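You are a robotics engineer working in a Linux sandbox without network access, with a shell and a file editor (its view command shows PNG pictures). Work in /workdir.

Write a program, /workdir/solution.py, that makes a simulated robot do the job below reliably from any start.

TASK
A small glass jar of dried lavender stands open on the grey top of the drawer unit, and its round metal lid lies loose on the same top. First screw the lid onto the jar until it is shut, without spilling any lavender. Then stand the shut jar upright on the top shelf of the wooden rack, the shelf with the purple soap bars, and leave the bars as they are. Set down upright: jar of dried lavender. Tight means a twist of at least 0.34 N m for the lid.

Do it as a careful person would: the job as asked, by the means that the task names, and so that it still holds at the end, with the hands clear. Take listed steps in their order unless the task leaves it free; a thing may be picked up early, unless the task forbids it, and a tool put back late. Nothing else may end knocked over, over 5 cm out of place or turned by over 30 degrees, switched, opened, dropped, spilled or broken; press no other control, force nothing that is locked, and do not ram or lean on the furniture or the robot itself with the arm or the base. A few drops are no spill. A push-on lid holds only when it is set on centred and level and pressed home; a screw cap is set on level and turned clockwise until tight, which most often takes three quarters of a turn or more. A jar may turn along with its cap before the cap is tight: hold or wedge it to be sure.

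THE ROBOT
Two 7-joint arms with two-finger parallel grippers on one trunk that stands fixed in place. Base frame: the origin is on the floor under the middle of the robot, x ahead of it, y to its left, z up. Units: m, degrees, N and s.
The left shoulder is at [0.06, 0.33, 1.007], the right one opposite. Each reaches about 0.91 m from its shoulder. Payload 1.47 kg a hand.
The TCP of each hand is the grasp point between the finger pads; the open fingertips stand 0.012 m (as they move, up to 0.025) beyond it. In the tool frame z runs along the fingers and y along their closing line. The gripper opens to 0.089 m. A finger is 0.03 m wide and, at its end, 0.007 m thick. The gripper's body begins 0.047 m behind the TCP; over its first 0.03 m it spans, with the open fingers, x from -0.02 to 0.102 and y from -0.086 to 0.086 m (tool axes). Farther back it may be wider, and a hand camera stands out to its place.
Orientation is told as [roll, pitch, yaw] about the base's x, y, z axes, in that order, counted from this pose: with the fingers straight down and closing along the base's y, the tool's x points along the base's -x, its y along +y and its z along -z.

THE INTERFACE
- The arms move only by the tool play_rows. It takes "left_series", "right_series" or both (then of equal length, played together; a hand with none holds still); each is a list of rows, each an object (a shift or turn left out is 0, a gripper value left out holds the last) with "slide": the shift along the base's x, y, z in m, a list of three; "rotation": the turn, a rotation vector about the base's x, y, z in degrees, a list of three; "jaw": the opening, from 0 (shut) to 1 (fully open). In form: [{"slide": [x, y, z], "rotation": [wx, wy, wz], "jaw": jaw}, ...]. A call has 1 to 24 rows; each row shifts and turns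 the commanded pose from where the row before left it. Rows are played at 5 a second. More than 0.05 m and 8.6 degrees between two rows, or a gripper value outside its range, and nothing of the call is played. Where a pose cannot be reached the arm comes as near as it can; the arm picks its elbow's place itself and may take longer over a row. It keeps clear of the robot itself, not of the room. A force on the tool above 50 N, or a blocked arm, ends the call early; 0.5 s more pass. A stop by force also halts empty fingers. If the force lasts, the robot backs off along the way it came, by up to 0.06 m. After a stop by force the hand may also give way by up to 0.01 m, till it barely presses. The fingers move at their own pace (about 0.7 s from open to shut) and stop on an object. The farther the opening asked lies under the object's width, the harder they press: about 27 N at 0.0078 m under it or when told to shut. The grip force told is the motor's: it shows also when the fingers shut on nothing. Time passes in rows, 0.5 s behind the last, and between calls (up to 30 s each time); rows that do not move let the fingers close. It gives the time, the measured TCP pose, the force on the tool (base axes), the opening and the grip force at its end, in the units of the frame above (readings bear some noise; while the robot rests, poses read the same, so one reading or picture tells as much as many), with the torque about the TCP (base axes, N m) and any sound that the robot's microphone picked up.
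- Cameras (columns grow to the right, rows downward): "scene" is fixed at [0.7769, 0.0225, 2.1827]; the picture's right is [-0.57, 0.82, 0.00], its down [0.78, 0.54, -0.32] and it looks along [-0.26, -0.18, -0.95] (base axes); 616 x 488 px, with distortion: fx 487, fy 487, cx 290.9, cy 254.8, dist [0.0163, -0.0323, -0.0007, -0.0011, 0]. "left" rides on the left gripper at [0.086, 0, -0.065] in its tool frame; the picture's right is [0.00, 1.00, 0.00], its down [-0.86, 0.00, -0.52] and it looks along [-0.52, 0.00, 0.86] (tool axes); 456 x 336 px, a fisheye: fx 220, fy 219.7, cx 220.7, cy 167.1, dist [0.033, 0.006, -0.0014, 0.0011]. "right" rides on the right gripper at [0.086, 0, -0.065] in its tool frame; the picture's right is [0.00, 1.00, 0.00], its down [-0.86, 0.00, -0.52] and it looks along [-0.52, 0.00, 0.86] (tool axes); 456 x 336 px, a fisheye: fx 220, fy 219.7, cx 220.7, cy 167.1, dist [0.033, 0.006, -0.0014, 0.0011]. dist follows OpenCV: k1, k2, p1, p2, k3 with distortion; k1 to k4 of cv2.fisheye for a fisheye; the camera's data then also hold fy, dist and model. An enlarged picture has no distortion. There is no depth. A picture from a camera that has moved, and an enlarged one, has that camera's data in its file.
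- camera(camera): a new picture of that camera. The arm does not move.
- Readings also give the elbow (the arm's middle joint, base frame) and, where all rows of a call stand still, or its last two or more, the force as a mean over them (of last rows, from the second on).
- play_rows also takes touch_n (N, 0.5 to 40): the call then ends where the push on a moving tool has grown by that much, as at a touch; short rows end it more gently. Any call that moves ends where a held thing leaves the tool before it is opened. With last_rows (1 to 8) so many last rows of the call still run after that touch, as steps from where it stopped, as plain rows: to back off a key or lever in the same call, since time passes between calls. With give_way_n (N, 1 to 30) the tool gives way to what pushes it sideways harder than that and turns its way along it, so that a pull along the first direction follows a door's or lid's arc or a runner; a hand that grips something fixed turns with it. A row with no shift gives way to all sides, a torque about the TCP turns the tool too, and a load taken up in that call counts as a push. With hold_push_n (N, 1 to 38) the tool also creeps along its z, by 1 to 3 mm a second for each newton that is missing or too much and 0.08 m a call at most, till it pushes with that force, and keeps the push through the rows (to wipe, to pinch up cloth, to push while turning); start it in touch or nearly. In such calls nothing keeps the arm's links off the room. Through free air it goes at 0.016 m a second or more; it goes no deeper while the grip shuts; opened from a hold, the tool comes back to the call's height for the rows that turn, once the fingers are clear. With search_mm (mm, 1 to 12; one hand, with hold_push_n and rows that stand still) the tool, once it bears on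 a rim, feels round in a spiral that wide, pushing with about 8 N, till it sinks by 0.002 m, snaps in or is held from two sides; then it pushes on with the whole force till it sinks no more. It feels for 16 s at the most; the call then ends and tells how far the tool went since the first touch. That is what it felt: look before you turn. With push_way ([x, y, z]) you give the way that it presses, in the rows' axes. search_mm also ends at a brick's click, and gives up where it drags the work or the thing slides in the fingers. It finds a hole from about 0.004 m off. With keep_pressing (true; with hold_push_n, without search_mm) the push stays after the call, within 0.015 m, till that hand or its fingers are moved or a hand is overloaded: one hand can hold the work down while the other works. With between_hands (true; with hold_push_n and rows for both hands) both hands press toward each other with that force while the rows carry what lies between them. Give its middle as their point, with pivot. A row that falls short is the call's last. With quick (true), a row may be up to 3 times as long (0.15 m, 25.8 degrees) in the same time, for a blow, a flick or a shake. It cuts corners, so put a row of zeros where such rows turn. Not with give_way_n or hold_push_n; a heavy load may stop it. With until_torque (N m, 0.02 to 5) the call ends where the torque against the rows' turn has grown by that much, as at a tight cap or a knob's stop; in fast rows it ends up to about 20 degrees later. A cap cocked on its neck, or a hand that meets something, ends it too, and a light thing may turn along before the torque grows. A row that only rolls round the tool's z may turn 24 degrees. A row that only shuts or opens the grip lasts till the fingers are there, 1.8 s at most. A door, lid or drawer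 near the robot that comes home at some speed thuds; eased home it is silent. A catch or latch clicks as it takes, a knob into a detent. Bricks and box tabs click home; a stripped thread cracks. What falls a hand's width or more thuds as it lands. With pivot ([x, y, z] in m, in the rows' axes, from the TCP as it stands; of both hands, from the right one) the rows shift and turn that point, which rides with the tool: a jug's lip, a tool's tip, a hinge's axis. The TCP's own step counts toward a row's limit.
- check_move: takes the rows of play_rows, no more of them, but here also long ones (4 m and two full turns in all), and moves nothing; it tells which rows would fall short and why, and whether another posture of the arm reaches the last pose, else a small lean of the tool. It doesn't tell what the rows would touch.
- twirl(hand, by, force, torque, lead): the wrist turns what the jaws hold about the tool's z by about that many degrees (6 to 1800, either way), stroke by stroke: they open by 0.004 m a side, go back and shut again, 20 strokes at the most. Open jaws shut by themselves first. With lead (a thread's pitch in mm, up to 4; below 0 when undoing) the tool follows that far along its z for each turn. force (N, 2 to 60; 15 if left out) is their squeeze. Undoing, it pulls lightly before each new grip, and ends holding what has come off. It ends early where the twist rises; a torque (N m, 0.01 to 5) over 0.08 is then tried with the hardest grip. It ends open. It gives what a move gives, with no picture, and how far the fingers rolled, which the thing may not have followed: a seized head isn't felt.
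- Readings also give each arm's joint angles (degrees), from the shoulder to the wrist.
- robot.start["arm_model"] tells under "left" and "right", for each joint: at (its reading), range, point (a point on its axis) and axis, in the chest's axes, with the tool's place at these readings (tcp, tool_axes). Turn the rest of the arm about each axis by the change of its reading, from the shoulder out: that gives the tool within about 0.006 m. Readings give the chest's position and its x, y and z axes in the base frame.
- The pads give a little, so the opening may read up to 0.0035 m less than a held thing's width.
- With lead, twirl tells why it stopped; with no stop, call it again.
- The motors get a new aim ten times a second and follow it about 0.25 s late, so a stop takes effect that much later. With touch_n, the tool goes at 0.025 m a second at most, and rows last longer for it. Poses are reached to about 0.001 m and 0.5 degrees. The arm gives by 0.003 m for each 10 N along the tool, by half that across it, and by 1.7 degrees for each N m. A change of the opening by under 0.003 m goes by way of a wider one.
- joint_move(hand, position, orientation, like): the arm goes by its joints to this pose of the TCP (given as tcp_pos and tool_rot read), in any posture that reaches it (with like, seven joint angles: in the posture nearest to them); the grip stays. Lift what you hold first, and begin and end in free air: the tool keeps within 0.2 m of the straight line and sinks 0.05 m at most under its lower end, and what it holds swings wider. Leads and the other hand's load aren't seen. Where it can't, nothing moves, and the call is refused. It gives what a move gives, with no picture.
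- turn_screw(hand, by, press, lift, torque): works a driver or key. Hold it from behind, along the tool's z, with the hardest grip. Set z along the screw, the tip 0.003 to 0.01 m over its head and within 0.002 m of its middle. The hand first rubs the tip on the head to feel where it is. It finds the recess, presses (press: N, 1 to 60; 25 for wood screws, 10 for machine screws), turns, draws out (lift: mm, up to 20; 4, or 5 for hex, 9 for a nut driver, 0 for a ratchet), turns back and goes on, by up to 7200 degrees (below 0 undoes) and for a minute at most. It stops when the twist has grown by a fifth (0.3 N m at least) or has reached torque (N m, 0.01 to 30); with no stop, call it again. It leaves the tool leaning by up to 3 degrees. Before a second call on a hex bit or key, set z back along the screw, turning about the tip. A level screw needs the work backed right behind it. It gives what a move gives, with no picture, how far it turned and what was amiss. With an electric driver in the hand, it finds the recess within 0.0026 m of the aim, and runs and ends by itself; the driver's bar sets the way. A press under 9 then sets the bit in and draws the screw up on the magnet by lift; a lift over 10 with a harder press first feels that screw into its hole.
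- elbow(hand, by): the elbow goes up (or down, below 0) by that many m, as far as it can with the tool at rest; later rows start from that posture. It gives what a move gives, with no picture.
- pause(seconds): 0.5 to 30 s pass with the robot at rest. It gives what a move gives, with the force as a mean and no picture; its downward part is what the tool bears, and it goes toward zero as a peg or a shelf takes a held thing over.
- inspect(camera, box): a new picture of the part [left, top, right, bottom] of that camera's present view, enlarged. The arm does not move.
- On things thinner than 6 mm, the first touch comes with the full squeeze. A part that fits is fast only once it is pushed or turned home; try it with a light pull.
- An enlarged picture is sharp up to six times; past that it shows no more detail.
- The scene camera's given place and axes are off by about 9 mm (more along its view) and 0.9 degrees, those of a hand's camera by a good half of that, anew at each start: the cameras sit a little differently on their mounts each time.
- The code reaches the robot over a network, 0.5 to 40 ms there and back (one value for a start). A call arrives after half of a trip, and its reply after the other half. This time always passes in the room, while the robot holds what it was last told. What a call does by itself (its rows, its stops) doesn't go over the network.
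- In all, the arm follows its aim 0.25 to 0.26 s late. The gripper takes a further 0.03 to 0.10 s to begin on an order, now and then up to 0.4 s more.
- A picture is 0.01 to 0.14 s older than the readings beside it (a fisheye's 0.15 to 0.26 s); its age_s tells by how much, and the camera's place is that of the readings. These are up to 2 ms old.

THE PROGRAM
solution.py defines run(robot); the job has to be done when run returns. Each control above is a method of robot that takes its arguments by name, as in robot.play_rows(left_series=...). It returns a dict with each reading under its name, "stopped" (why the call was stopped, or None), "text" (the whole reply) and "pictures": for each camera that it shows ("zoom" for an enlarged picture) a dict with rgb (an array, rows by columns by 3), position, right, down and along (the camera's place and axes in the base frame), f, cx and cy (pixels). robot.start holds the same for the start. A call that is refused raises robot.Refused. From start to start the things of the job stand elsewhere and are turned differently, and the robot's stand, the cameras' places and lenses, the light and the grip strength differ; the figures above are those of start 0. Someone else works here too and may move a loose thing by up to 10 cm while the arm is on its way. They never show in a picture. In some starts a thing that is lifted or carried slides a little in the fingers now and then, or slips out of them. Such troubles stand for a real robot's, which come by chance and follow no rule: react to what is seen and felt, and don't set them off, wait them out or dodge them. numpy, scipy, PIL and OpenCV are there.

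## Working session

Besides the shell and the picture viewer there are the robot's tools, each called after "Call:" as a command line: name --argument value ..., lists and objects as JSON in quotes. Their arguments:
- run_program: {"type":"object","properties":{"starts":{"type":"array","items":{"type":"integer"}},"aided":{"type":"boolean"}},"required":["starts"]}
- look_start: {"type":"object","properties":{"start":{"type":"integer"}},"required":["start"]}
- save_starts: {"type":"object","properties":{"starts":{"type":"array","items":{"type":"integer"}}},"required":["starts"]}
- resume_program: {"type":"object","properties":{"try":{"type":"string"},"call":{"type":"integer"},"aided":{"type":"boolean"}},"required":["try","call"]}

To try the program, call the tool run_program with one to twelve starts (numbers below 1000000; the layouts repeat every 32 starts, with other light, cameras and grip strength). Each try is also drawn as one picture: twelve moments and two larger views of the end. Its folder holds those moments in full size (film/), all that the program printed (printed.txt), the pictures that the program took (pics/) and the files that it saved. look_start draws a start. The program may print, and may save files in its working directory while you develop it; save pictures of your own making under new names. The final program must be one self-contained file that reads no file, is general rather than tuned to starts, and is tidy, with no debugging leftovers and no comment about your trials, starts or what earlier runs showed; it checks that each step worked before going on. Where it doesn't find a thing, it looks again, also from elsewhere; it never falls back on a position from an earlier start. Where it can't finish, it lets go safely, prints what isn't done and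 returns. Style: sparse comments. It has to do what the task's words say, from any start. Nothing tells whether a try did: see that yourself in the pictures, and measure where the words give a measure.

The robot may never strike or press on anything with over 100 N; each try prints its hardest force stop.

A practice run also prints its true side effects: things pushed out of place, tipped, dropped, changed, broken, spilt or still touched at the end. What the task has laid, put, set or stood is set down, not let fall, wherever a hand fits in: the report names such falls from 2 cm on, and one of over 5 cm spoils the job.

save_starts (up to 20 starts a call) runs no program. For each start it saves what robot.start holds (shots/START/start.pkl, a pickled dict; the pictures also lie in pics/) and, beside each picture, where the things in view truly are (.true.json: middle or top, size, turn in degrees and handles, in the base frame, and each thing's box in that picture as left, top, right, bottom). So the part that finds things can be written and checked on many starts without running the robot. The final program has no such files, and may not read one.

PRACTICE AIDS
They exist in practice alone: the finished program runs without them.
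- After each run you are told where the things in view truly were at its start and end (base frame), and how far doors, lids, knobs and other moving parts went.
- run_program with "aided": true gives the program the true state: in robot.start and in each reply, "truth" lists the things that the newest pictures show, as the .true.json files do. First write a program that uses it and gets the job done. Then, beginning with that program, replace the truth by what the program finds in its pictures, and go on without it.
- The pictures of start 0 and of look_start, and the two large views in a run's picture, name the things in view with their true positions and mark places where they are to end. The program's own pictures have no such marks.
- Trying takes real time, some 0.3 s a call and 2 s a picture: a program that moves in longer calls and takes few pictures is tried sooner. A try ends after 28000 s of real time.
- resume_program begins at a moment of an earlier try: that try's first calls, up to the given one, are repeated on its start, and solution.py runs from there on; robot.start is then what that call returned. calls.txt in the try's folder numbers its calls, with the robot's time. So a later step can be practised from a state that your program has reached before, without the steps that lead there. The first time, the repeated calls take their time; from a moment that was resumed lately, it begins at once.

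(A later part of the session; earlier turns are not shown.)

View /workdir/dev/t.png

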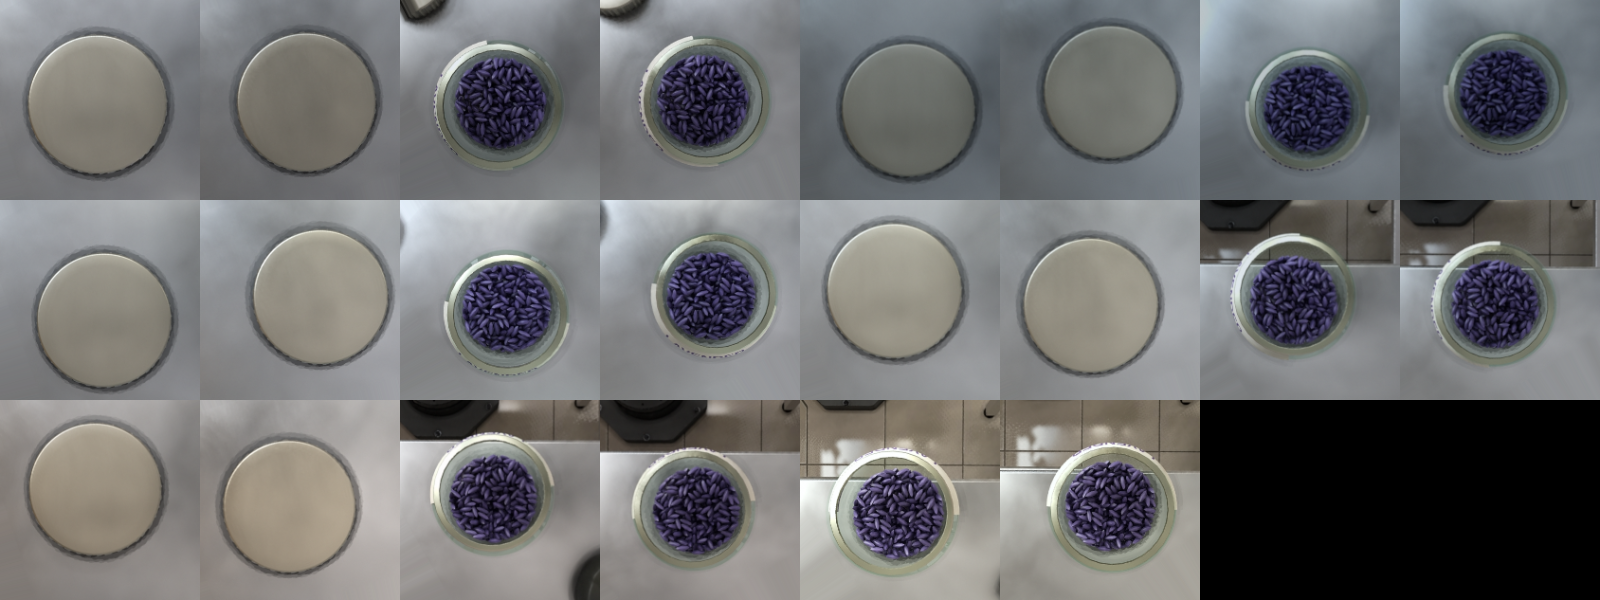

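View /workdir/dev/t2.png

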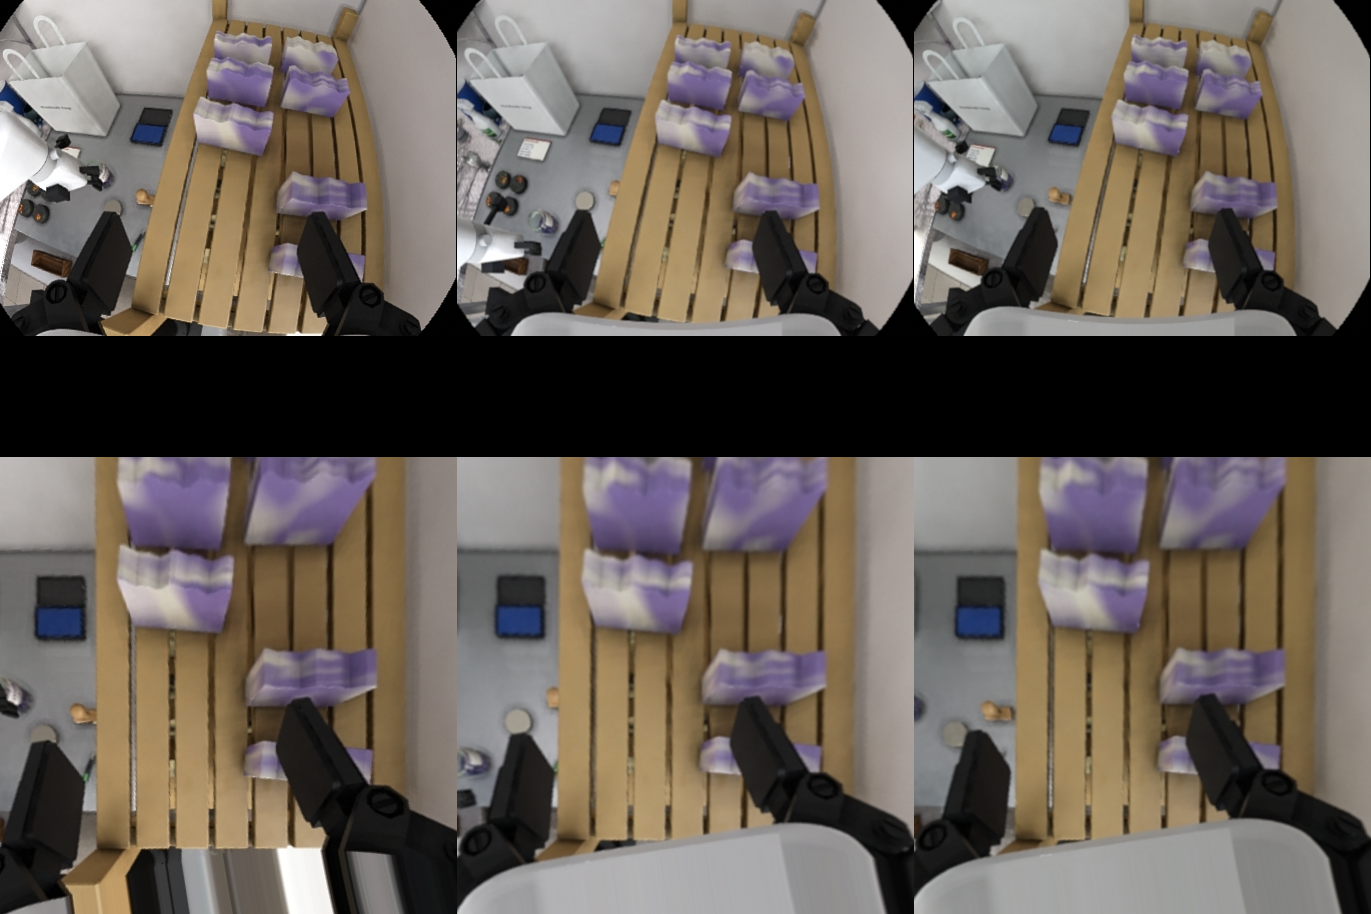

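```bash
cd /workdir; ls; ls dev runs; cat dev/lib1.py; cat dev/vis.py
```

```text
dev
pics
runs
shots
solution.py
start0
dev:
kin.py
lib0.py
lib1.py
mont.py
rect.py
sc0.png
sc1.png
sc2.png
sc3.png
sc4.png
sc5.png
summ.py
t.png
t2.png
tl.py
tv.py
vis.py

runs:
002_start1
004_start0
005_start5
006_start5
007_start10
008_start5
009_start9
010_start9
011_start9
013_start1
013_start10
013_start15
013_start21
013_start3
013_start5
from collections import namedtuple
import cv2
import numpy as np
from scipy.spatial.transform import Rotation as Rot
import warnings
warnings.simplefilter('ignore')
np.set_printoptions(precision=4,suppress=True,linewidth=170)
UP=np.array([0.,0.,1.])
R0=np.diag([-1.,1.,-1.])
def unit(v):
    v=np.asarray(v,float); return v/np.linalg.norm(v)
def rot_of(rpy): return Rot.from_euler('xyz',rpy,degrees=True).as_matrix()@R0
def rpy_of(R): return Rot.from_matrix(R@R0.T).as_euler('xyz',degrees=True)
def axis_rot(a,ang):
    x,y,z=a; K=np.array([[0,-z,y],[z,0,-x],[-y,x,0]])
    return np.eye(3)+np.sin(ang)*K+(1-np.cos(ang))*K@K
def frame(heading,dip=90):
    h,d=np.radians([heading,dip])
    z=np.array([np.cos(h)*np.cos(d),np.sin(h)*np.cos(d),-np.sin(d)])
    y=np.array([np.sin(h),-np.cos(h),0.])
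    return np.column_stack([np.cross(y,z),y,z])
class Arm:
    def __init__(s,start,hand):
        m=start['arm_model'][hand]
        c=np.array(start['chest position']); A=np.array(start['chest axes']).T
        s.q0=np.radians(m['at']); s.lim=np.radians(m['range'])
        s.pts=np.array(m['point'])@A.T+c
        s.axes=np.array([unit(a) for a in m['axis']])@A.T
        s.tcp=A@np.array(m['tcp'])+c
        s.R=A@Rot.from_matrix(np.array(m['tool_axes']).T).as_matrix()
    def fk(s,q):
        R=np.eye(3); t=np.zeros(3); P=[];A=[]
        for i in range(7):
            p=R@s.pts[i]+t; a=R@s.axes[i]; P.append(p);A.append(a)
            Q=axis_rot(a,q[i]-s.q0[i]); R=Q@R; t=Q@(t-p)+p
        return R@s.tcp+t,R@s.R,np.array(P),np.array(A)
    def ik(s,p,R,q=None):
        if q is None:
            d=p-s.pts[0]
            q=np.array([np.arctan2(d[1],d[0])*s.axes[0,2],0.2,0,1.5,0,np.arcsin(np.clip(-R[2,2],-1,1))-0.2,0])
        q=np.array(q,float); w=np.array([0,0,1,0,0.5,0,0])*0.01
        for i in range(60):
            t,Q,P,A=s.fk(q)
            e=np.r_[p-t,0.3*Rot.from_matrix(R@Q.T).as_rotvec()]
            J=np.vstack([np.cross(A,t-P).T,0.3*A.T])
            k=w**2*(i<30)
            dq=np.linalg.solve(J.T@J+np.diag(k+3e-5),J.T@e-k*q)
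            q=np.clip(q+dq*min(1,0.4/max(np.abs(dq).max(),1e-9)),s.lim[:,0]+0.05,s.lim[:,1]-0.05)
            if i>30 and np.linalg.norm(e)<2e-4: return q
        return None
def line(p0,Q,p1,R1,step=0.04,turn=8,jaw=None):
    w=Rot.from_matrix(R1@Q.T).as_rotvec(degrees=True); d=np.array(p1)-p0
    n=max(1,int(np.ceil(max(np.linalg.norm(d)/step,np.linalg.norm(w)/turn))))
    row={'slide':(d/n).tolist(),'rotation':(w/n).tolist()}
    if jaw is not None: row['jaw']=jaw
    return [row]*n
class Bot:
    def __init__(s,robot):
        s.robot=robot; s.r=robot.start; s.arm={h:Arm(robot.start,h) for h in ('left','right')}
    def pose(s,h): return np.array(s.r[h+'_tcp_pos']),rot_of(s.r[h+'_tool_rot'])
    def show(s,h):
        r=s.r; print(h[0],r['t'],r[h+'_tcp_pos'],r[h+'_tool_rot'],'q',np.round(r[h+'_joint angles']).astype(int),'w',r[h+'_grip_width'],r[h+'_grip_force'],'F',r.get(h+'_mean force',r[h+'_ft_force']),r[h+'_ft_torque'])
        for l in r['text'].split('\n'):
            if not l.startswith(('t:','left_','right_','chest','left joints','right joints','hardest','stops so')): print('   >',l)
    def rows(s,h,rows,**k):
        s.r=s.robot.play_rows(**{h+'_series':rows},**k); s.show(h); return s.r
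    def go(s,h,p,R=None,step=0.04,jaw=None,**k):
        p0,Q=s.pose(h); rows=line(p0,Q,p,Q if R is None else R,step,jaw=jaw)+[{}]*2
        for i in range(0,len(rows),24):
            if s.rows(h,rows[i:i+24],**k)['stopped']: break
    def jm(s,h,p,R):
        q=s.arm[h].ik(np.array(p,float),R)
        print('want',np.degrees(q).round(0))
        s.r=s.robot.joint_move(hand=h,position=list(map(float,p)),orientation=rpy_of(R).tolist(),like=np.degrees(q).tolist()); s.show(h)
    def jaw(s,h,w): s.rows(h,[{'jaw':min(1,w/0.089)},{},{}])
    def truth(s,name,cam=None):
        r=s.robot.camera(camera=cam) if cam else s.r
        for t in r['truth']:
            if t['name'].startswith(name): print('   T',t); return t
def project(cam,P):
    P=np.atleast_2d(P)-cam['position']
    x,y,z=P@cam['right'],P@cam['down'],P@cam['along']
    a,b=x/z,y/z
    m=cam.get('model')
    if m=='fisheye':
        r=np.hypot(x,y); th=np.arctan2(r,z); k=cam['dist']
        d=th*(1+k[0]*th**2+k[1]*th**4+k[2]*th**6+k[3]*th**8)/np.maximum(r,1e-9); a,b=x*d,y*d
    elif m:
        k1,k2,p1,p2,k3=cam['dist']; r2=a*a+b*b; g=1+k1*r2+k2*r2**2+k3*r2**3
        a,b=a*g+2*p1*a*b+p2*(r2+2*a*a),b*g+p1*(r2+2*b*b)+2*p2*a*b
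    return np.c_[cam['cx']+cam['f']*a,cam['cy']+cam.get('fy',cam['f'])*b]
def zoom(robot,name,cam,P,half):
    u,v=project(cam,P)[0]
    H,W=cam['rgb'].shape[:2]
    return robot.inspect(camera=name,box=[int(max(0,u-half)),int(max(0,v-half)),int(min(W,u+half)),int(min(H,v+half))])
def vec(hd): return np.array([np.cos(np.radians(hd)),np.sin(np.radians(hd)),0])
def cyl(b,h,p):
    d=np.array(p)-b.arm[h].pts[0]
    return np.degrees(np.arctan2(d[1],d[0])),np.hypot(d[0],d[1])
def swing(b,h,p,dip,step=0.08):
    p0,Q=b.pose(h)
    a=np.array([*cyl(b,h,p0),p0[2],np.degrees(np.arctan2(-Q[2,2],Q[2,0]))]); c=np.array([*cyl(b,h,p),p[2],dip])
    d=np.abs(c-a); n=int(np.ceil(max(d[0]/15,np.hypot(d[1],d[2])/step,d[3]/15,0.01)))
    for k in range(1,n+1):
        hd,r,z,dp=a+(c-a)*k/n
        P=b.arm[h].pts[0]+r*vec(hd); P[2]=z
        b.jm(h,P,frame(hd,dp))
        t,R,_,_=b.arm[h].fk(np.radians(b.r[h+'_joint angles'])); print('    fkerr',(t-b.pose(h)[0])*1000)
import cv2
import numpy as np
from scipy import ndimage

TABLE_Z = 0.90
JAR_R, JAR_H, RIM_R = 0.034, 0.093, 0.0265
LID_R, LID_H = 0.029, 0.015


def project(cam, points):
    rel = np.atleast_2d(points) - cam['position']
    x, y, z = (rel @ np.asarray(cam[k]) for k in ('right', 'down', 'along'))
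    if cam.get('model') == 'fisheye':
        r = np.maximum(np.hypot(x, y), 1e-9)
        angle = np.arctan2(r, z)
        scale = angle * np.polyval([*cam['dist'][::-1], 1], angle ** 2) / r
        a, b = x * scale, y * scale
    else:
        a, b = x / np.maximum(z, 1e-3), y / np.maximum(z, 1e-3)
        if cam.get('model'):
            k1, k2, p1, p2, k3 = cam['dist']
            r2 = np.minimum(a * a + b * b, 1.5)
            gain = np.polyval([k3, k2, k1, 1], r2)
            a, b = (a * gain + 2 * p1 * a * b + p2 * (r2 + 2 * a * a),
                    b * gain + p1 * (r2 + 2 * b * b) + 2 * p2 * a * b)
    return np.column_stack([cam['cx'] + cam['f'] * a, cam['cy'] + cam.get('fy', cam['f']) * b])


class Plan:
    """A picture redrawn on a level plane: rows run along x, columns along y."""

    def __init__(self, cam, centre, half, z, cell):
        self.cell = cell
        self.origin = np.asarray(centre[:2], float) - half
        steps = np.arange(0, 2 * half + cell / 2, cell)
        self.x, self.y = np.meshgrid(self.origin[0] + steps, self.origin[1] + steps, indexing='ij')
        points = np.column_stack([self.x.ravel(), self.y.ravel(), np.full(self.x.size, z)])
        u, v = project(cam, points).astype(np.float32).T.reshape(2, *self.x.shape)
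        rows, columns = cam['rgb'].shape[:2]
        self.seen = (u > 1) & (v > 1) & (u < columns - 2) & (v < rows - 2)
        rgb = cv2.remap(np.asarray(cam['rgb'], np.float32), u, v, cv2.INTER_LINEAR,
                        borderMode=cv2.BORDER_REPLICATE)
        self.rgb = rgb
        log = np.log(rgb + 12)
        self.light = log.mean(axis=2)
        self.red = log[..., 0] - log[..., 1]
        self.blue = log[..., 2] - log[..., 1]

    def balance(self, where):
        for channel in (self.light, self.red, self.blue):
            channel -= np.median(channel[where & self.seen])

    def place(self, index):
        return self.origin + self.cell * np.asarray(index, float)

    def at(self, layer, points):
        index = (np.atleast_2d(points)[:, :2] - self.origin) / self.cell
        return ndimage.map_coordinates(layer, index.T, order=1, mode='nearest')

    def mean_over(self, layer, radius):
        size = 2 * int(round(radius / self.cell)) + 1
        disc = cv2.getStructuringElement(cv2.MORPH_ELLIPSE, (size, size)).astype(np.float32)
        return cv2.filter2D(layer.astype(np.float32), -1, disc / disc.sum())

    def slopes(self, blur):
        layers = np.stack([self.light, 1.5 * self.red, 1.5 * self.blue])
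        return [ndimage.gaussian_filter(layers, (0, blur / self.cell, blur / self.cell), order)
                for order in ((0, 1, 0), (0, 0, 1))]

    def violet(self):
        red, blue = (ndimage.gaussian_filter(c, 1.0) for c in (self.red, self.blue))
        return (blue > 0.13) & (red > -0.05 * blue) & (red < blue) & self.seen

    def peaks(self, score, least, apart, count=3):
        score, found = score.copy(), []
        while len(found) < count and score.max() > least:
            found.append((self.place(np.unravel_index(score.argmax(), score.shape)), score.max()))
            score[np.hypot(self.x - found[-1][0][0], self.y - found[-1][0][1]) < apart] = 0
        return found


def ring_score(plan, radius):
    """How well a bright disc of that radius stands out from its shadow, all the way round."""
    along_x, along_y = (slope[0] for slope in plan.slopes(0.0015))
    rays = []
    for angle in np.arange(24) * np.pi / 12:
        c, s = np.cos(angle), np.sin(angle)
        fall = -(c * along_x + s * along_y) - 1.5 * abs(c * along_y - s * along_x)
        shift = np.rint(-np.array([c, s]) * radius / plan.cell).astype(int)
        rays.append(np.roll(ndimage.maximum_filter(fall, 3), shift, (0, 1)))
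    return np.sort(rays, axis=0)[2:12].mean(axis=0)


def table_plan(cam, z):
    plan = Plan(cam, (0.72, 0.16), 0.40, z, 0.002)
    plan.balance((abs(plan.x - 0.70) < 0.10) & (abs(plan.y - 0.08) < 0.16))
    plan.seen &= plan.y > -0.15
    return plan


def spot_lids(cam, z):
    plan = table_plan(cam, z)
    light = plan.mean_over(plan.light, 0.02)
    mottle = np.sqrt(np.maximum(plan.mean_over(plan.light ** 2, 0.02) - light ** 2, 0))
    plain = (light > -0.6) & (mottle < 0.12) & (plan.mean_over(plan.blue, 0.02) < 0.05) & plan.seen
    return plan.peaks(ring_score(plan, LID_R) * plain, 0.004, 0.04)


def spot_jars(cam):
    plan = table_plan(cam, TABLE_Z + 0.05)
    return plan.peaks(plan.mean_over(plan.violet() & (plan.light < -0.25), 0.02), 0.03, 0.06)


def free_top(cam):
    plan = table_plan(cam, TABLE_Z)
    along_x, along_y = plan.slopes(0.003)
    smooth = (np.sqrt((along_x ** 2 + along_y ** 2).sum(axis=0)) < 0.028) & plan.seen & (plan.light > -0.6)
    smooth = ndimage.binary_opening(smooth, iterations=5)
    labels, _ = ndimage.label(smooth)
    middle = labels[(abs(plan.x - 0.70) < 0.10) & (abs(plan.y - 0.08) < 0.16) & smooth]
    free = labels == np.bincount(middle).argmax()
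    columns = free.any(axis=0) & (plan.y[0] > -0.05) & (plan.y[0] < 0.25)
    edge = np.quantile(plan.x[free.argmax(axis=0)[columns], 0], 0.3)
    return plan, free, edge
```

```bash
cd /workdir; cat dev/tl.py; cat dev/tv.py; cat dev/mont.py; sed -n '/^def run/,$p' solution.py
```

```text
from vis import *
import pickle,glob
from mont import mont
ims=[];rk=[]
for f in sorted(glob.glob('../runs/013*/looks.pkl')):
    for o in pickle.load(open(f,'rb')):
        if o[0]=='rack':
            rk.append(o); continue
        name,T,top,az,cam,z,pose=o
        p=Plan(z,T,0.042,top,0.0004); ims.append(p.rgb.astype(np.uint8)[:,:,::-1].copy())
mont(ims,8,size=200)
mont([o[2]['rgb'][:,:,::-1] for o in rk[1:6:2]]+[Plan(o[2],(0.58+o[1],-0.3),0.228,1.25,0.001).rgb.astype(np.uint8)[::-1,::-1,::-1] for o in rk[1:6:2]],3,'t2.png')
from vis import *
import pickle,json,os,time
from mont import mont
ims=[]
for i in sorted(map(int,os.listdir('../shots'))):
    s=pickle.load(open(f'../shots/{i}/start.pkl','rb')); t=json.load(open(f'../shots/{i}/pics/000_scene.true.json'))['things']
    cam=s['pictures']['scene']; jar=[x for x in t if x['name'].startswith('jar')][0]['centre']; dx=[x for x in t if 'shelf' in x['name']][0]['top'][0]-0.69
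    t0=time.time();L=spot_lids(cam,0.915); J=spot_jars(cam); plan,free,edge=free_top(cam)
    e=J[0][0]-jar[:2]
    print(i,'lid',[(tuple(float(x) for x in (p-e-[dx,0]).round(3)) if k==0 else '',round(float(v),3)) for k,(p,v) in enumerate(L)],'jar',(e*1000).round(),[round(float(v),2) for p,v in J],'edge',round(edge-dx,3),round(edge-dx-e[0],3))
    im=plan.rgb.astype(np.uint8)[:,:,::-1].copy(); im[free,1]=im[free,1]//2+110
    for c,l in (((0,0,255),L),((255,0,0),J)):
        for p,v in l[:1]: cv2.circle(im,tuple(((p-plan.origin)/plan.cell).astype(int)[::-1].tolist()),15,c,2)
    im=im[::-1,::-1].copy(); cv2.putText(im,str(i),(8,30),0,1,(0,0,255),2); ims.append(im)
print(time.time()-t0)
mont(ims[:32],8,size=220); mont(ims[32:],8,'t2.png',size=220)
import sys,cv2,numpy as np
def mont(files,cols,out='/workdir/dev/t.png',size=None):
    a=[cv2.imread(f) if isinstance(f,str) else f for f in files]
    if size: a=[cv2.resize(x,None,fx=size/max(x.shape[:2]),fy=size/max(x.shape[:2]),interpolation=cv2.INTER_AREA) for x in a]
    H=max(x.shape[0] for x in a); W=max(x.shape[1] for x in a)
    a=[cv2.copyMakeBorder(x,0,H-x.shape[0],0,W-x.shape[1],0) for x in a]
    while len(a)%cols: a.append(np.zeros_like(a[0]))
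    cv2.imwrite(out,np.vstack([np.hstack(a[i:i+cols]) for i in range(0,len(a),cols)]))
if __name__=='__main__':
    c=sys.argv[1].split(':'); mont(sys.argv[2:],int(c[0]),size=int(c[1]) if len(c)>1 else None)
def run(robot):
    b=Bot(robot); b.show=lambda h:None
    jar=np.array(b.truth('jar')['centre']); out=[]
    b.jm('left',[0.33,0.33,1.23],frame(-90))
    b.jm('left',[0.45,0.2,1.15],frame(-20))
    dx=b.truth('top shelf')['top'][0]-0.69
    b.go('left',[0.50+dx*0.6,0.1,1.07])
    lid=np.array(b.truth('lid','left')['centre'])
    for name,P,top,h in (('lid',lid,0.915,0.19),('jar',jar,0.993,0.12)):
        hd,r=cyl(b,'left',P)
        if r>0.69: continue
        for a in (-45,45):
            b.go('left',P*[1,1,0]-0.086*vec(hd+a)+(top+h-0.065)*UP+np.random.randn(3)*[0.002,0.002,0],frame(hd+a))
            r=robot.camera(camera='left'); cam=r['pictures']['left']; T=[t for t in r['truth'] if t['name'].startswith(name)][0]['centre']
            z=zoom(robot,'left',cam,[P[0],P[1],top],int(220*0.05/h))['pictures']['zoom']
            out.append((name,T,top,hd+a,cam,z,b.pose('left')))
    b.go('right',[0.31,-0.25,1.38])
    b.jm('right',[0.31,-0.25,1.38],frame(100))
    b.jm('right',[0.31,-0.25,1.38],frame(18))
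    swing(b,'right',[0.42,-0.24,1.42],35)
    out.append(('rack',dx,robot.camera(camera='right')['pictures']['right']))
    swing(b,'right',[0.50+dx,-0.26,1.40],35)
    out.append(('rack',dx,robot.camera(camera='right')['pictures']['right']))
    pickle.dump(out,open('looks.pkl','wb'))
```

```bash
cd /workdir/dev; python tl.py; cat ../runs/009_start9/calls.txt | head -60; cat ../runs/009_start9/printed.txt | cut -c1-220 | head -120
```

```text
1 2.3 s joint_move
2 4.8 s joint_move
3 6.3 s play_rows
4 6.3 s camera
5 6.3 s inspect
6 8.2 s play_rows
7 8.3 s camera
8 10.6 s play_rows
9 11.9 s play_rows
10 13.0 s play_rows
11 14.5 s play_rows
12 16.0 s play_rows
13 18.7 s play_rows
14 18.7 s camera
15 21.1 s play_rows
16 24.4 s joint_move
17 25.5 s joint_move
18 26.7 s joint_move
19 27.9 s joint_move
20 29.3 s joint_move
21 30.6 s joint_move
22 31.9 s joint_move
23 33.0 s play_rows
24 33.0 s camera
25 36.3 s play_rows
26 37.8 s play_rows
27 37.9 s camera
28 39.6 s play_rows
29 40.7 s play_rows
30 40.7 s camera
31 40.7 s inspect
32 44.2 s play_rows
33 44.2 s camera
34 45.9 s play_rows
35 46.0 s camera
36 47.5 s play_rows
37 49.0 s play_rows
38 50.5 s play_rows
39 52.0 s play_rows
40 52.0 s camera
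41 53.8 s play_rows
42 57.3 s play_rows
43 59.1 s play_rows
44 60.7 s play_rows
45 62.2 s play_rows
46 63.7 s play_rows
47 65.2 s play_rows
48 65.2 s camera
49 67.0 s play_rows
50 70.5 s play_rows
51 71.8 s play_rows
52 73.3 s play_rows
53 74.8 s play_rows
54 76.7 s play_rows
55 79.0 s play_rows
56 79.1 s camera
57 80.8 s play_rows
58 84.3 s play_rows
59 85.8 s play_rows
60 87.0 s play_rows
   T {'name': 'jar of lavender', 'centre': [0.451, 0.181, 0.946], 'size': [0.068, 0.068, 0.093], 'yaw': 88.0, 'tilt': 0, 'foot_top_z': [0.9, 0.993]}
want [ -0. -30.  -0. 100.   0. 110. -90.]
l 2.3 [0.3303, 0.3301, 1.2296] [0.1, 0.0, 90.2] q [  0 -30   0 100   0 110 -90] w 0.0887 0.0 F [0.4, 0.8, -0.1] [0.0, -0.02, 0.0]
want [ 18. -11.  -0.  99.   0.  92.  -2.]
l 4.8 [0.4499, 0.1998, 1.1497] [0.2, 0.0, 160.1] q [ 16 -11   2  98   0  92  -2] w 0.0887 0.1 F [0.4, -0.1, 0.1] [0.03, -0.01, -0.02]
l 6.3 [0.371, 0.2106, 1.0802] [0.3, 0.1, 160.0] q [ 17 -28   3 125   2  83  -1] w 0.0887 0.0 F [-0.41, -0.05, -0.3] [0.03, -0.03, 0.04]
l 8.2 [0.5024, 0.0798, 1.0793] [0.3, 0.1, 160.0] q [20  6 10 92 -1 82 10] w 0.0887 0.0 F [0.42, -0.25, 0.05] [-0.01, 0.01, 0.0]
   T {'name': 'lid', 'centre': [0.57, 0.06, 0.907], 'size': [0.058, 0.057, 0.015], 'yaw': -90.0, 'tilt': 0, 'foot_top_z': [0.9, 0.915]}
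l 10.6 [0.5669, 0.06, 0.981] [-0.1, 0.0, -150.0] q [24 20  5 89 -2 71 59] w 0.0762 0.1 F [0.24, -0.09, -0.24] [0.01, -0.01, 0.01]
l 11.9 [0.5694, 0.062, 0.9242] [-0.2, -0.1, -150.0] q [24 22  5 95 -2 63 59] w 0.0762 0.0 F [-0.16, -0.06, -0.29] [0.04, -0.02, -0.01]
l 13.0 [0.57, 0.0597, 0.9241] [-0.2, -0.1, -150.1] q [24 23  5 94 -2 63 59] w 0.0762 0.1 F [0.11, 0.28, -0.16] [-0.01, 0.01, 0.02]
l 14.5 [0.5696, 0.0598, 0.9254] [-0.2, -0.1, -150.1] q [24 23  5 94 -2 64 59] w 0.0576 20.7 F [-0.1, -0.05, -0.02] [0.04, 0.0, 0.0]
l 16.0 [0.5686, 0.0584, 1.04] [-0.2, -0.1, -150.1] q [24 20  5 78 -2 81 59] w 0.0576 20.5 F [-0.12, 0.1, 0.55] [0.03, 0.02, -0.02]
l 18.7 [0.5725, 0.1612, 1.0397] [-0.2, -0.2, -85.2] q [ 22  12  -5  90   1  78 112] w 0.0572 20.4 F [-0.17, 0.04, 0.14] [0.0, 0.0, 0.01]
   T {'name': 'lid', 'centre': [0.572, 0.161, 1.026], 'size': [0.058, 0.057, 0.015], 'yaw': -28.0, 'tilt': 0, 'foot_top_z': [1.018, 1.034]}
r 21.1 [0.3308, -0.0809, 1.2018] [0.0, 0.0, 0.0] q [  66  -16  -18   94   -5  102 -132] w 0.089 0.0 F [0.01, 0.28, 0.25] [-0.03, 0.01, 0.02]
want [ 43. -19.  -0. 106.   0.  93.  -0.]
r 24.4 [0.3304, -0.0803, 1.1497] [0.0, 0.1, -137.2] q [ 43 -19   0 106   0  93   0] w 0.089 0.0 F [0.0, -0.2, -0.2] [-0.01, 0.03, -0.01]
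want [ 45. -25.  -0. 119.   0.  71.  -0.]
r 25.5 [0.3457, -0.042, 1.1311] [0.1, 15.1, -134.7] q [ 44 -26   1 119   0  71   0] w 0.089 0.0 F [-0.7, 0.0, -0.6] [0.01, -0.03, -0.02]
    fkerr [ 0.2735 -0.1035 -0.1037]
want [ 48. -29.  -0. 132.   0.  47.  -0.]
r 26.7 [0.3587, -0.0023, 1.1126] [0.0, 29.8, -132.6] q [ 45 -29   2 132   2  48  -1] w 0.089 0.0 F [0.0, -0.4, -0.9] [0.04, -0.02, 0.0]
    fkerr [-0.0009  0.2787  0.8099]
want [ 50. -28.   0. 143.  -0.  20.  -0.]
r 27.9 [0.3683, 0.039, 1.0944] [0.2, 45.0, -129.7] q [ 49 -28   2 143   2  20  -1] w 0.089 0.2 F [0.0, 0.6, 0.2] [-0.01, 0.01, -0.01]
    fkerr [ 0.0547 -0.264   0.3637]
want [ 53. -18.   0. 150.  -0. -12.  -0.]
r 29.3 [0.3751, 0.0822, 1.0758] [0.3, 59.8, -127.2] q [ 52 -18   1 149   3 -11  -2] w 0.089 0.2 F [1.2, 0.7, 0.9] [-0.04, 0.04, 0.02]
    fkerr [ 0.5008 -0.3626 -0.2158]
want [ 53.  -0.   0. 153.   0. -44.  -0.]
r 30.6 [0.3844, 0.0939, 1.0204] [0.1, 71.1, -127.5] q [ 54   0  -2 153   1 -44   0] w 0.089 0.1 F [-0.1, 0.7, 0.7] [0.0, 0.02, -0.01]
    fkerr [ 0.2595 -0.1433 -0.3647]
want [ 53.  24.  -0. 148.   0. -74.  -0.]
r 31.9 [0.3934, 0.1056, 0.9647] [-1.0, 81.8, -128.5] q [ 54  24  -1 148   0 -74   1] w 0.089 0.1 F [-0.2, 0.1, -0.4] [-0.01, 0.03, 0.01]
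    fkerr [0.1567 0.1072 0.3112]
r 33.0 [0.4124, 0.1296, 0.9445] [-0.9, 81.8, -128.4] q [ 53  31  -1 140   0 -73   1] w 0.089 0.1 F [0.3, 0.21, 0.04] [0.0, 0.01, 0.01]
   T {'name': 'jar of lavender', 'centre': [0.451, 0.181, 0.946], 'size': [0.068, 0.068, 0.093], 'yaw': 88.0, 'tilt': 0, 'foot_top_z': [0.9, 0.993]}
r 36.3 [0.4478, 0.1766, 0.9475] [-0.9, 81.8, -128.4] q [ 53  36  -1 128   0 -66   0] w 0.089 0.0 F [-0.16, 0.27, -0.02] [0.03, -0.03, 0.02]
r 37.8 [0.4479, 0.1766, 0.9474] [-0.9, 81.8, -128.4] q [ 53  36  -1 128   0 -66   0] w 0.0673 21.1 F [0.11, -0.11, 0.08] [0.01, 0.02, 0.0]
   T {'name': 'jar of lavender', 'centre': [0.451, 0.181, 0.946], 'size': [0.068, 0.068, 0.093], 'yaw': 88.0, 'tilt': 0, 'foot_top_z': [0.9, 0.993]}
l 39.6 [0.4516, 0.181, 1.0402] [-0.1, 0.4, -77.1] q [ 24 -11  -3 117  -1  75 124] w 0.0572 20.0 F [-0.54, 0.11, -0.37] [-0.02, -0.01, 0.01]
l 40.7 [0.4504, 0.1805, 1.0309] [0.2, -0.1, -77.1] q [ 24 -12  -3 119  -1  73 124] w 0.0572 20.2 F [-0.08, -0.06, -0.64] [0.0, 0.0, 0.01]
   T {'name': 'lid', 'centre': [0.45, 0.181, 1.017], 'size': [0.058, 0.057, 0.015], 'yaw': -20.0, 'tilt': 0, 'foot_top_z': [1.01, 1.025]}
l 44.2 [0.4512, 0.1805, 1.0053] [0.2, -0.1, -77.5] q [ 24 -11  -3 123   0  68 124] w 0.0572 20.0 F [-1.1, 0.6, 0.7] [0.0, 0.04, 0.03]
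   > stopped in row 15 (left hand): the force on the tool changed by as much as was asked; the commanded pose now lies on the row's line, as far along as the tool got
   T {'name': 'lid', 'centre': [0.451, 0.181, 0.992], 'size': [0.058, 0.057, 0.015], 'yaw': -22.0, 'tilt': 0, 'foot_top_z': [0.984, 1.0]}
l 45.9 [0.4515, 0.1805, 1.0052] [0.2, -0.2, -77.6] q [ 24 -11  -3 123   0  68 124] w 0.0572 20.5 F [-1.26, 0.55, 5.3] [0.0, 0.06, 0.02]
   T {'name': 'lid', 'centre': [0.451, 0.181, 0.992], 'size': [0.058, 0.057, 0.015], 'yaw': -23.0, 'tilt': 0, 'foot_top_z': [0.984, 1.0]}
l 47.5 [0.4513, 0.1806, 1.0049] [0.2, -0.3, -102.3] q [ 25 -11  -4 123  -1  68  99] w 0.0572 19.7 F [-2.2, 0.9, 4.5] [0.08, 0.07, 0.02]
     right torque [-0.02, 0.05, -0.02] [2.2, 1.0, 0.1]
l 49.0 [0.4513, 0.1805, 1.0045] [0.2, -0.2, -127.2] q [ 27 -11  -6 123  -1  68  74] w 0.0572 19.6 F [-1.0, 2.4, 5.8] [-0.02, 0.16, 0.04]
     right torque [0.11, -0.12, -0.05] [0.4, 0.3, 0.2]
l 50.5 [0.4513, 0.1807, 1.0042] [0.1, -0.1, -152.2] q [ 29 -11  -7 122  -1  68  50] w 0.0572 20.0 F [-1.2, 1.0, 4.3] [0.02, 0.02, 0.05]
     right torque [-0.08, 0.13, -0.08] [0.4, -2.5, 1.6]
l 52.0 [0.4511, 0.1807, 1.004] [0.1, 0.0, -177.0] q [ 30 -11  -9 123  -2  68  25] w 0.0572 20.3 F [-0.8, 1.9, 3.9] [0.04, 0.09, 0.04]
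     right torque [0.12, -0.04, -0.13] [0.9, -2.2, -0.4]
   T {'name': 'lid', 'centre': [0.451, 0.181, 0.991], 'size': [0.058, 0.057, 0.015], 'yaw': -122.0, 'tilt': 0, 'foot_top_z': [0.983, 0.998]}
   T {'name': 'jar of lavender', 'centre': [0.451, 0.181, 0.946], 'size': [0.068, 0.068, 0.093], 'yaw': 88.0, 'tilt': 0, 'foot_top_z': [0.9, 0.993]}
l 53.8 [0.4509, 0.181, 1.004] [0.1, -0.1, -177.0] q [ 30 -11  -9 123  -2  68  25] w 0.0703 0.1 F [-0.15, 0.35, 0.02] [0.02, 0.01, 0.02]
l 57.3 [0.4505, 0.1799, 1.0015] [0.1, -0.1, -77.9] q [ 20 -11   1 123   0  68 123] w 0.0703 0.0 F [0.15, -0.12, 0.3] [-0.04, -0.01, 0.01]
l 59.1 [0.4513, 0.1801, 1.002] [0.3, -0.2, -77.9] q [ 20 -11   1 123   0  68 123] w 0.0574 21.3 F [0.43, -0.14, 0.14] [-0.05, -0.01, 0.0]
l 60.7 [0.4512, 0.1801, 1.0018] [0.3, -0.1, -102.8] q [ 22 -11  -1 123   0  68  98] w 0.0574 20.9 F [-2.0, 0.3, 4.1] [-0.01, 0.14, 0.05]
     right torque [0.04, -0.11, -0.03] [0.7, 1.3, 0.3]
l 62.2 [0.4511, 0.1799, 1.0015] [0.2, -0.1, -127.9] q [ 24 -11  -2 123   0  68  73] w 0.0574 21.3 F [-2.0, -0.2, 4.5] [0.03, -0.01, 0.03]
     right torque [-0.1, 0.03, -0.08] [1.1, 0.1, -0.5]
l 63.7 [0.4505, 0.1803, 1.0012] [0.3, -0.1, -152.7] q [ 25 -11  -4 123   0  68  49] w 0.0574 20.2 F [-1.5, 1.1, 3.8] [0.05, 0.07, 0.05]
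     right torque [0.09, -0.06, -0.02] [1.2, -1.3, 0.1]
l 65.2 [0.4503, 0.1808, 1.0009] [0.3, -0.1, -177.7] q [ 27 -11  -6 123  -1  68  24] w 0.0574 21.1 F [-1.5, 1.2, 4.3] [0.0, 0.11, 0.04]
     right torque [0.05, -0.11, -0.07] [3.1, 0.4, 0.5]
   T {'name': 'lid', 'centre': [0.451, 0.181, 0.99], 'size': [0.058, 0.057, 0.015], 'yaw': 138.0, 'tilt': 0, 'foot_top_z': [0.982, 0.997]}
   T {'name': 'jar of lavender', 'centre': [0.451, 0.181, 0.947], 'size': [0.068, 0.068, 0.093], 'yaw': 88.0, 'tilt': 0, 'foot_top_z': [0.9, 0.993]}
l 67.0 [0.4499, 0.1809, 1.0012] [0.3, -0.1, -177.7] q [ 27 -11  -6 123  -1  68  24] w 0.0704 0.0 F [-0.05, 0.2, 0.05] [-0.02, -0.04, 0.0]
l 70.5 [0.4512, 0.1801, 0.9984] [-0.2, -0.1, -77.6] q [ 17 -11   3 123   1  68 123] w 0.0704 0.2 F [0.12, -0.13, 0.02] [0.01, 0.0, 0.01]
l 71.8 [0.4513, 0.1802, 0.9985] [-0.1, -0.1, -77.6] q [ 17 -11   3 123   1  68 123] w 0.0574 20.9 F [0.11, 0.14, 0.27] [0.0, -0.02, -0.02]
l 73.3 [0.4513, 0.18, 0.9982] [0.0, -0.1, -102.5] q [ 19 -11   2 123   0  67  98] w 0.0574 20.5 F [-1.2, -0.1, 4.8] [0.03, 0.08, 0.03]
     right torque [0.03, 0.13, -0.03] [1.6, 0.6, 0.7]
l 74.8 [0.451, 0.1802, 0.998] [0.0, -0.1, -127.3] q [ 21 -11   0 123   0  67  74] w 0.0574 21.3 F [-1.0, 0.6, 4.0] [0.0, 0.14, 0.21]
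     right torque [0.07, -0.11, -0.22] [1.5, 0.2, -0.2]
l 76.7 [0.4509, 0.1804, 0.9974] [-0.2, -0.1, -152.0] q [ 22 -11  -1 123   0  68  49] w 0.0574 20.4 F [-1.9, -0.1, 5.5] [0.12, 0.11, 0.34]
     right torque [-0.07, -0.03, -0.3] [0.1, -0.6, -0.3]
l 79.0 [0.4516, 0.1809, 0.9957] [-0.1, 0.2, -176.6] q [ 24 -11  -3 124  -1  67  25] w 0.0577 20.7 F [1.6, 1.2, 4.5] [-0.02, 0.0, 0.38]
     right torque [0.15, -0.07, -0.41] [-0.9, -0.2, 0.4]
   T {'name': 'lid', 'centre': [0.451, 0.181, 0.989], 'size': [0.058, 0.057, 0.015], 'yaw': 67.0, 'tilt': 0, 'foot_top_z': [0.981, 0.996]}
   T {'name': 'jar of lavender', 'centre': [0.451, 0.181, 0.946], 'size': [0.068, 0.068, 0.093], 'yaw': 88.0, 'tilt': 0, 'foot_top_z': [0.9, 0.993]}
l 80.8 [0.4517, 0.181, 0.9957] [-0.1, 0.2, -176.8] q [ 24 -11  -3 124  -1  67  25] w 0.0703 0.1 F [0.13, 0.12, 0.24] [-0.02, 0.0, 0.01]
l 84.3 [0.4505, 0.1799, 0.9927] [0.1, -0.2, -78.2] q [ 15 -11   6 124   1  66 122] w 0.0703 0.0 F [0.35, 0.27, -0.15] [0.02, 0.02, 0.03]
l 85.8 [0.451, 0.1804, 0.9931] [0.2, -0.2, -78.2] q [ 15 -11   6 124   1  66 122] w 0.0573 20.9 F [0.33, 0.09, -0.05] [0.01, 0.01, 0.0]
l 87.0 [0.4518, 0.1812, 0.9938] [0.1, -0.2, -87.8] q [ 15 -11   5 124   1  67 112] w 0.0563 19.8 F [-1.1, 0.3, 0.6] [-0.03, 0.07, -0.2]
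   > stopped in row 3 (left hand): the torque grew by the amount asked; the commanded pose is now the measured one
     right torque [-0.03, 0.05, 0.18] [0.9, -1.1, 0.1]
   T {'name': 'lid', 'centre': [0.452, 0.18, 0.989], 'size': [0.058, 0.057, 0.015], 'yaw': 67.0, 'tilt': 0, 'foot_top_z': [0.981, 0.997]}
   T {'name': 'jar of lavender', 'centre': [0.452, 0.18, 0.947], 'size': [0.068, 0.068, 0.093], 'yaw': 88.0, 'tilt': 0, 'foot_top_z': [0.9, 0.993]}
l 88.4 [0.4518, 0.1812, 0.9938] [0.1, -0.2, -87.3] q [ 15 -11   5 124   1  67 112] w 0.0748 0.1 F [-0.2, 0.06, 0.35] [-0.03, 0.02, 0.02]
l 89.7 [0.4504, 0.1827, 1.0453] [0.1, -0.2, -87.3] q [ 15 -12   5 117   1  75 112] w 0.0748 0.1 F [-0.28, -0.06, 0.2] [0.0, -0.03, 0.03]
   T {'name': 'lid', 'centre': [0.452, 0.18, 0.989], 'size': [0.058, 0.057, 0.015], 'yaw': 66.0, 'tilt': 0, 'foot_top_z': [0.981, 0.997]}
   T {'name': 'jar of lavender', 'centre': [0.452, 0.18, 0.947], 'size': [0.068, 0.068, 0.093], 'yaw': 87.0, 'tilt': 0, 'foot_top_z': [0.9, 0.993]}
```

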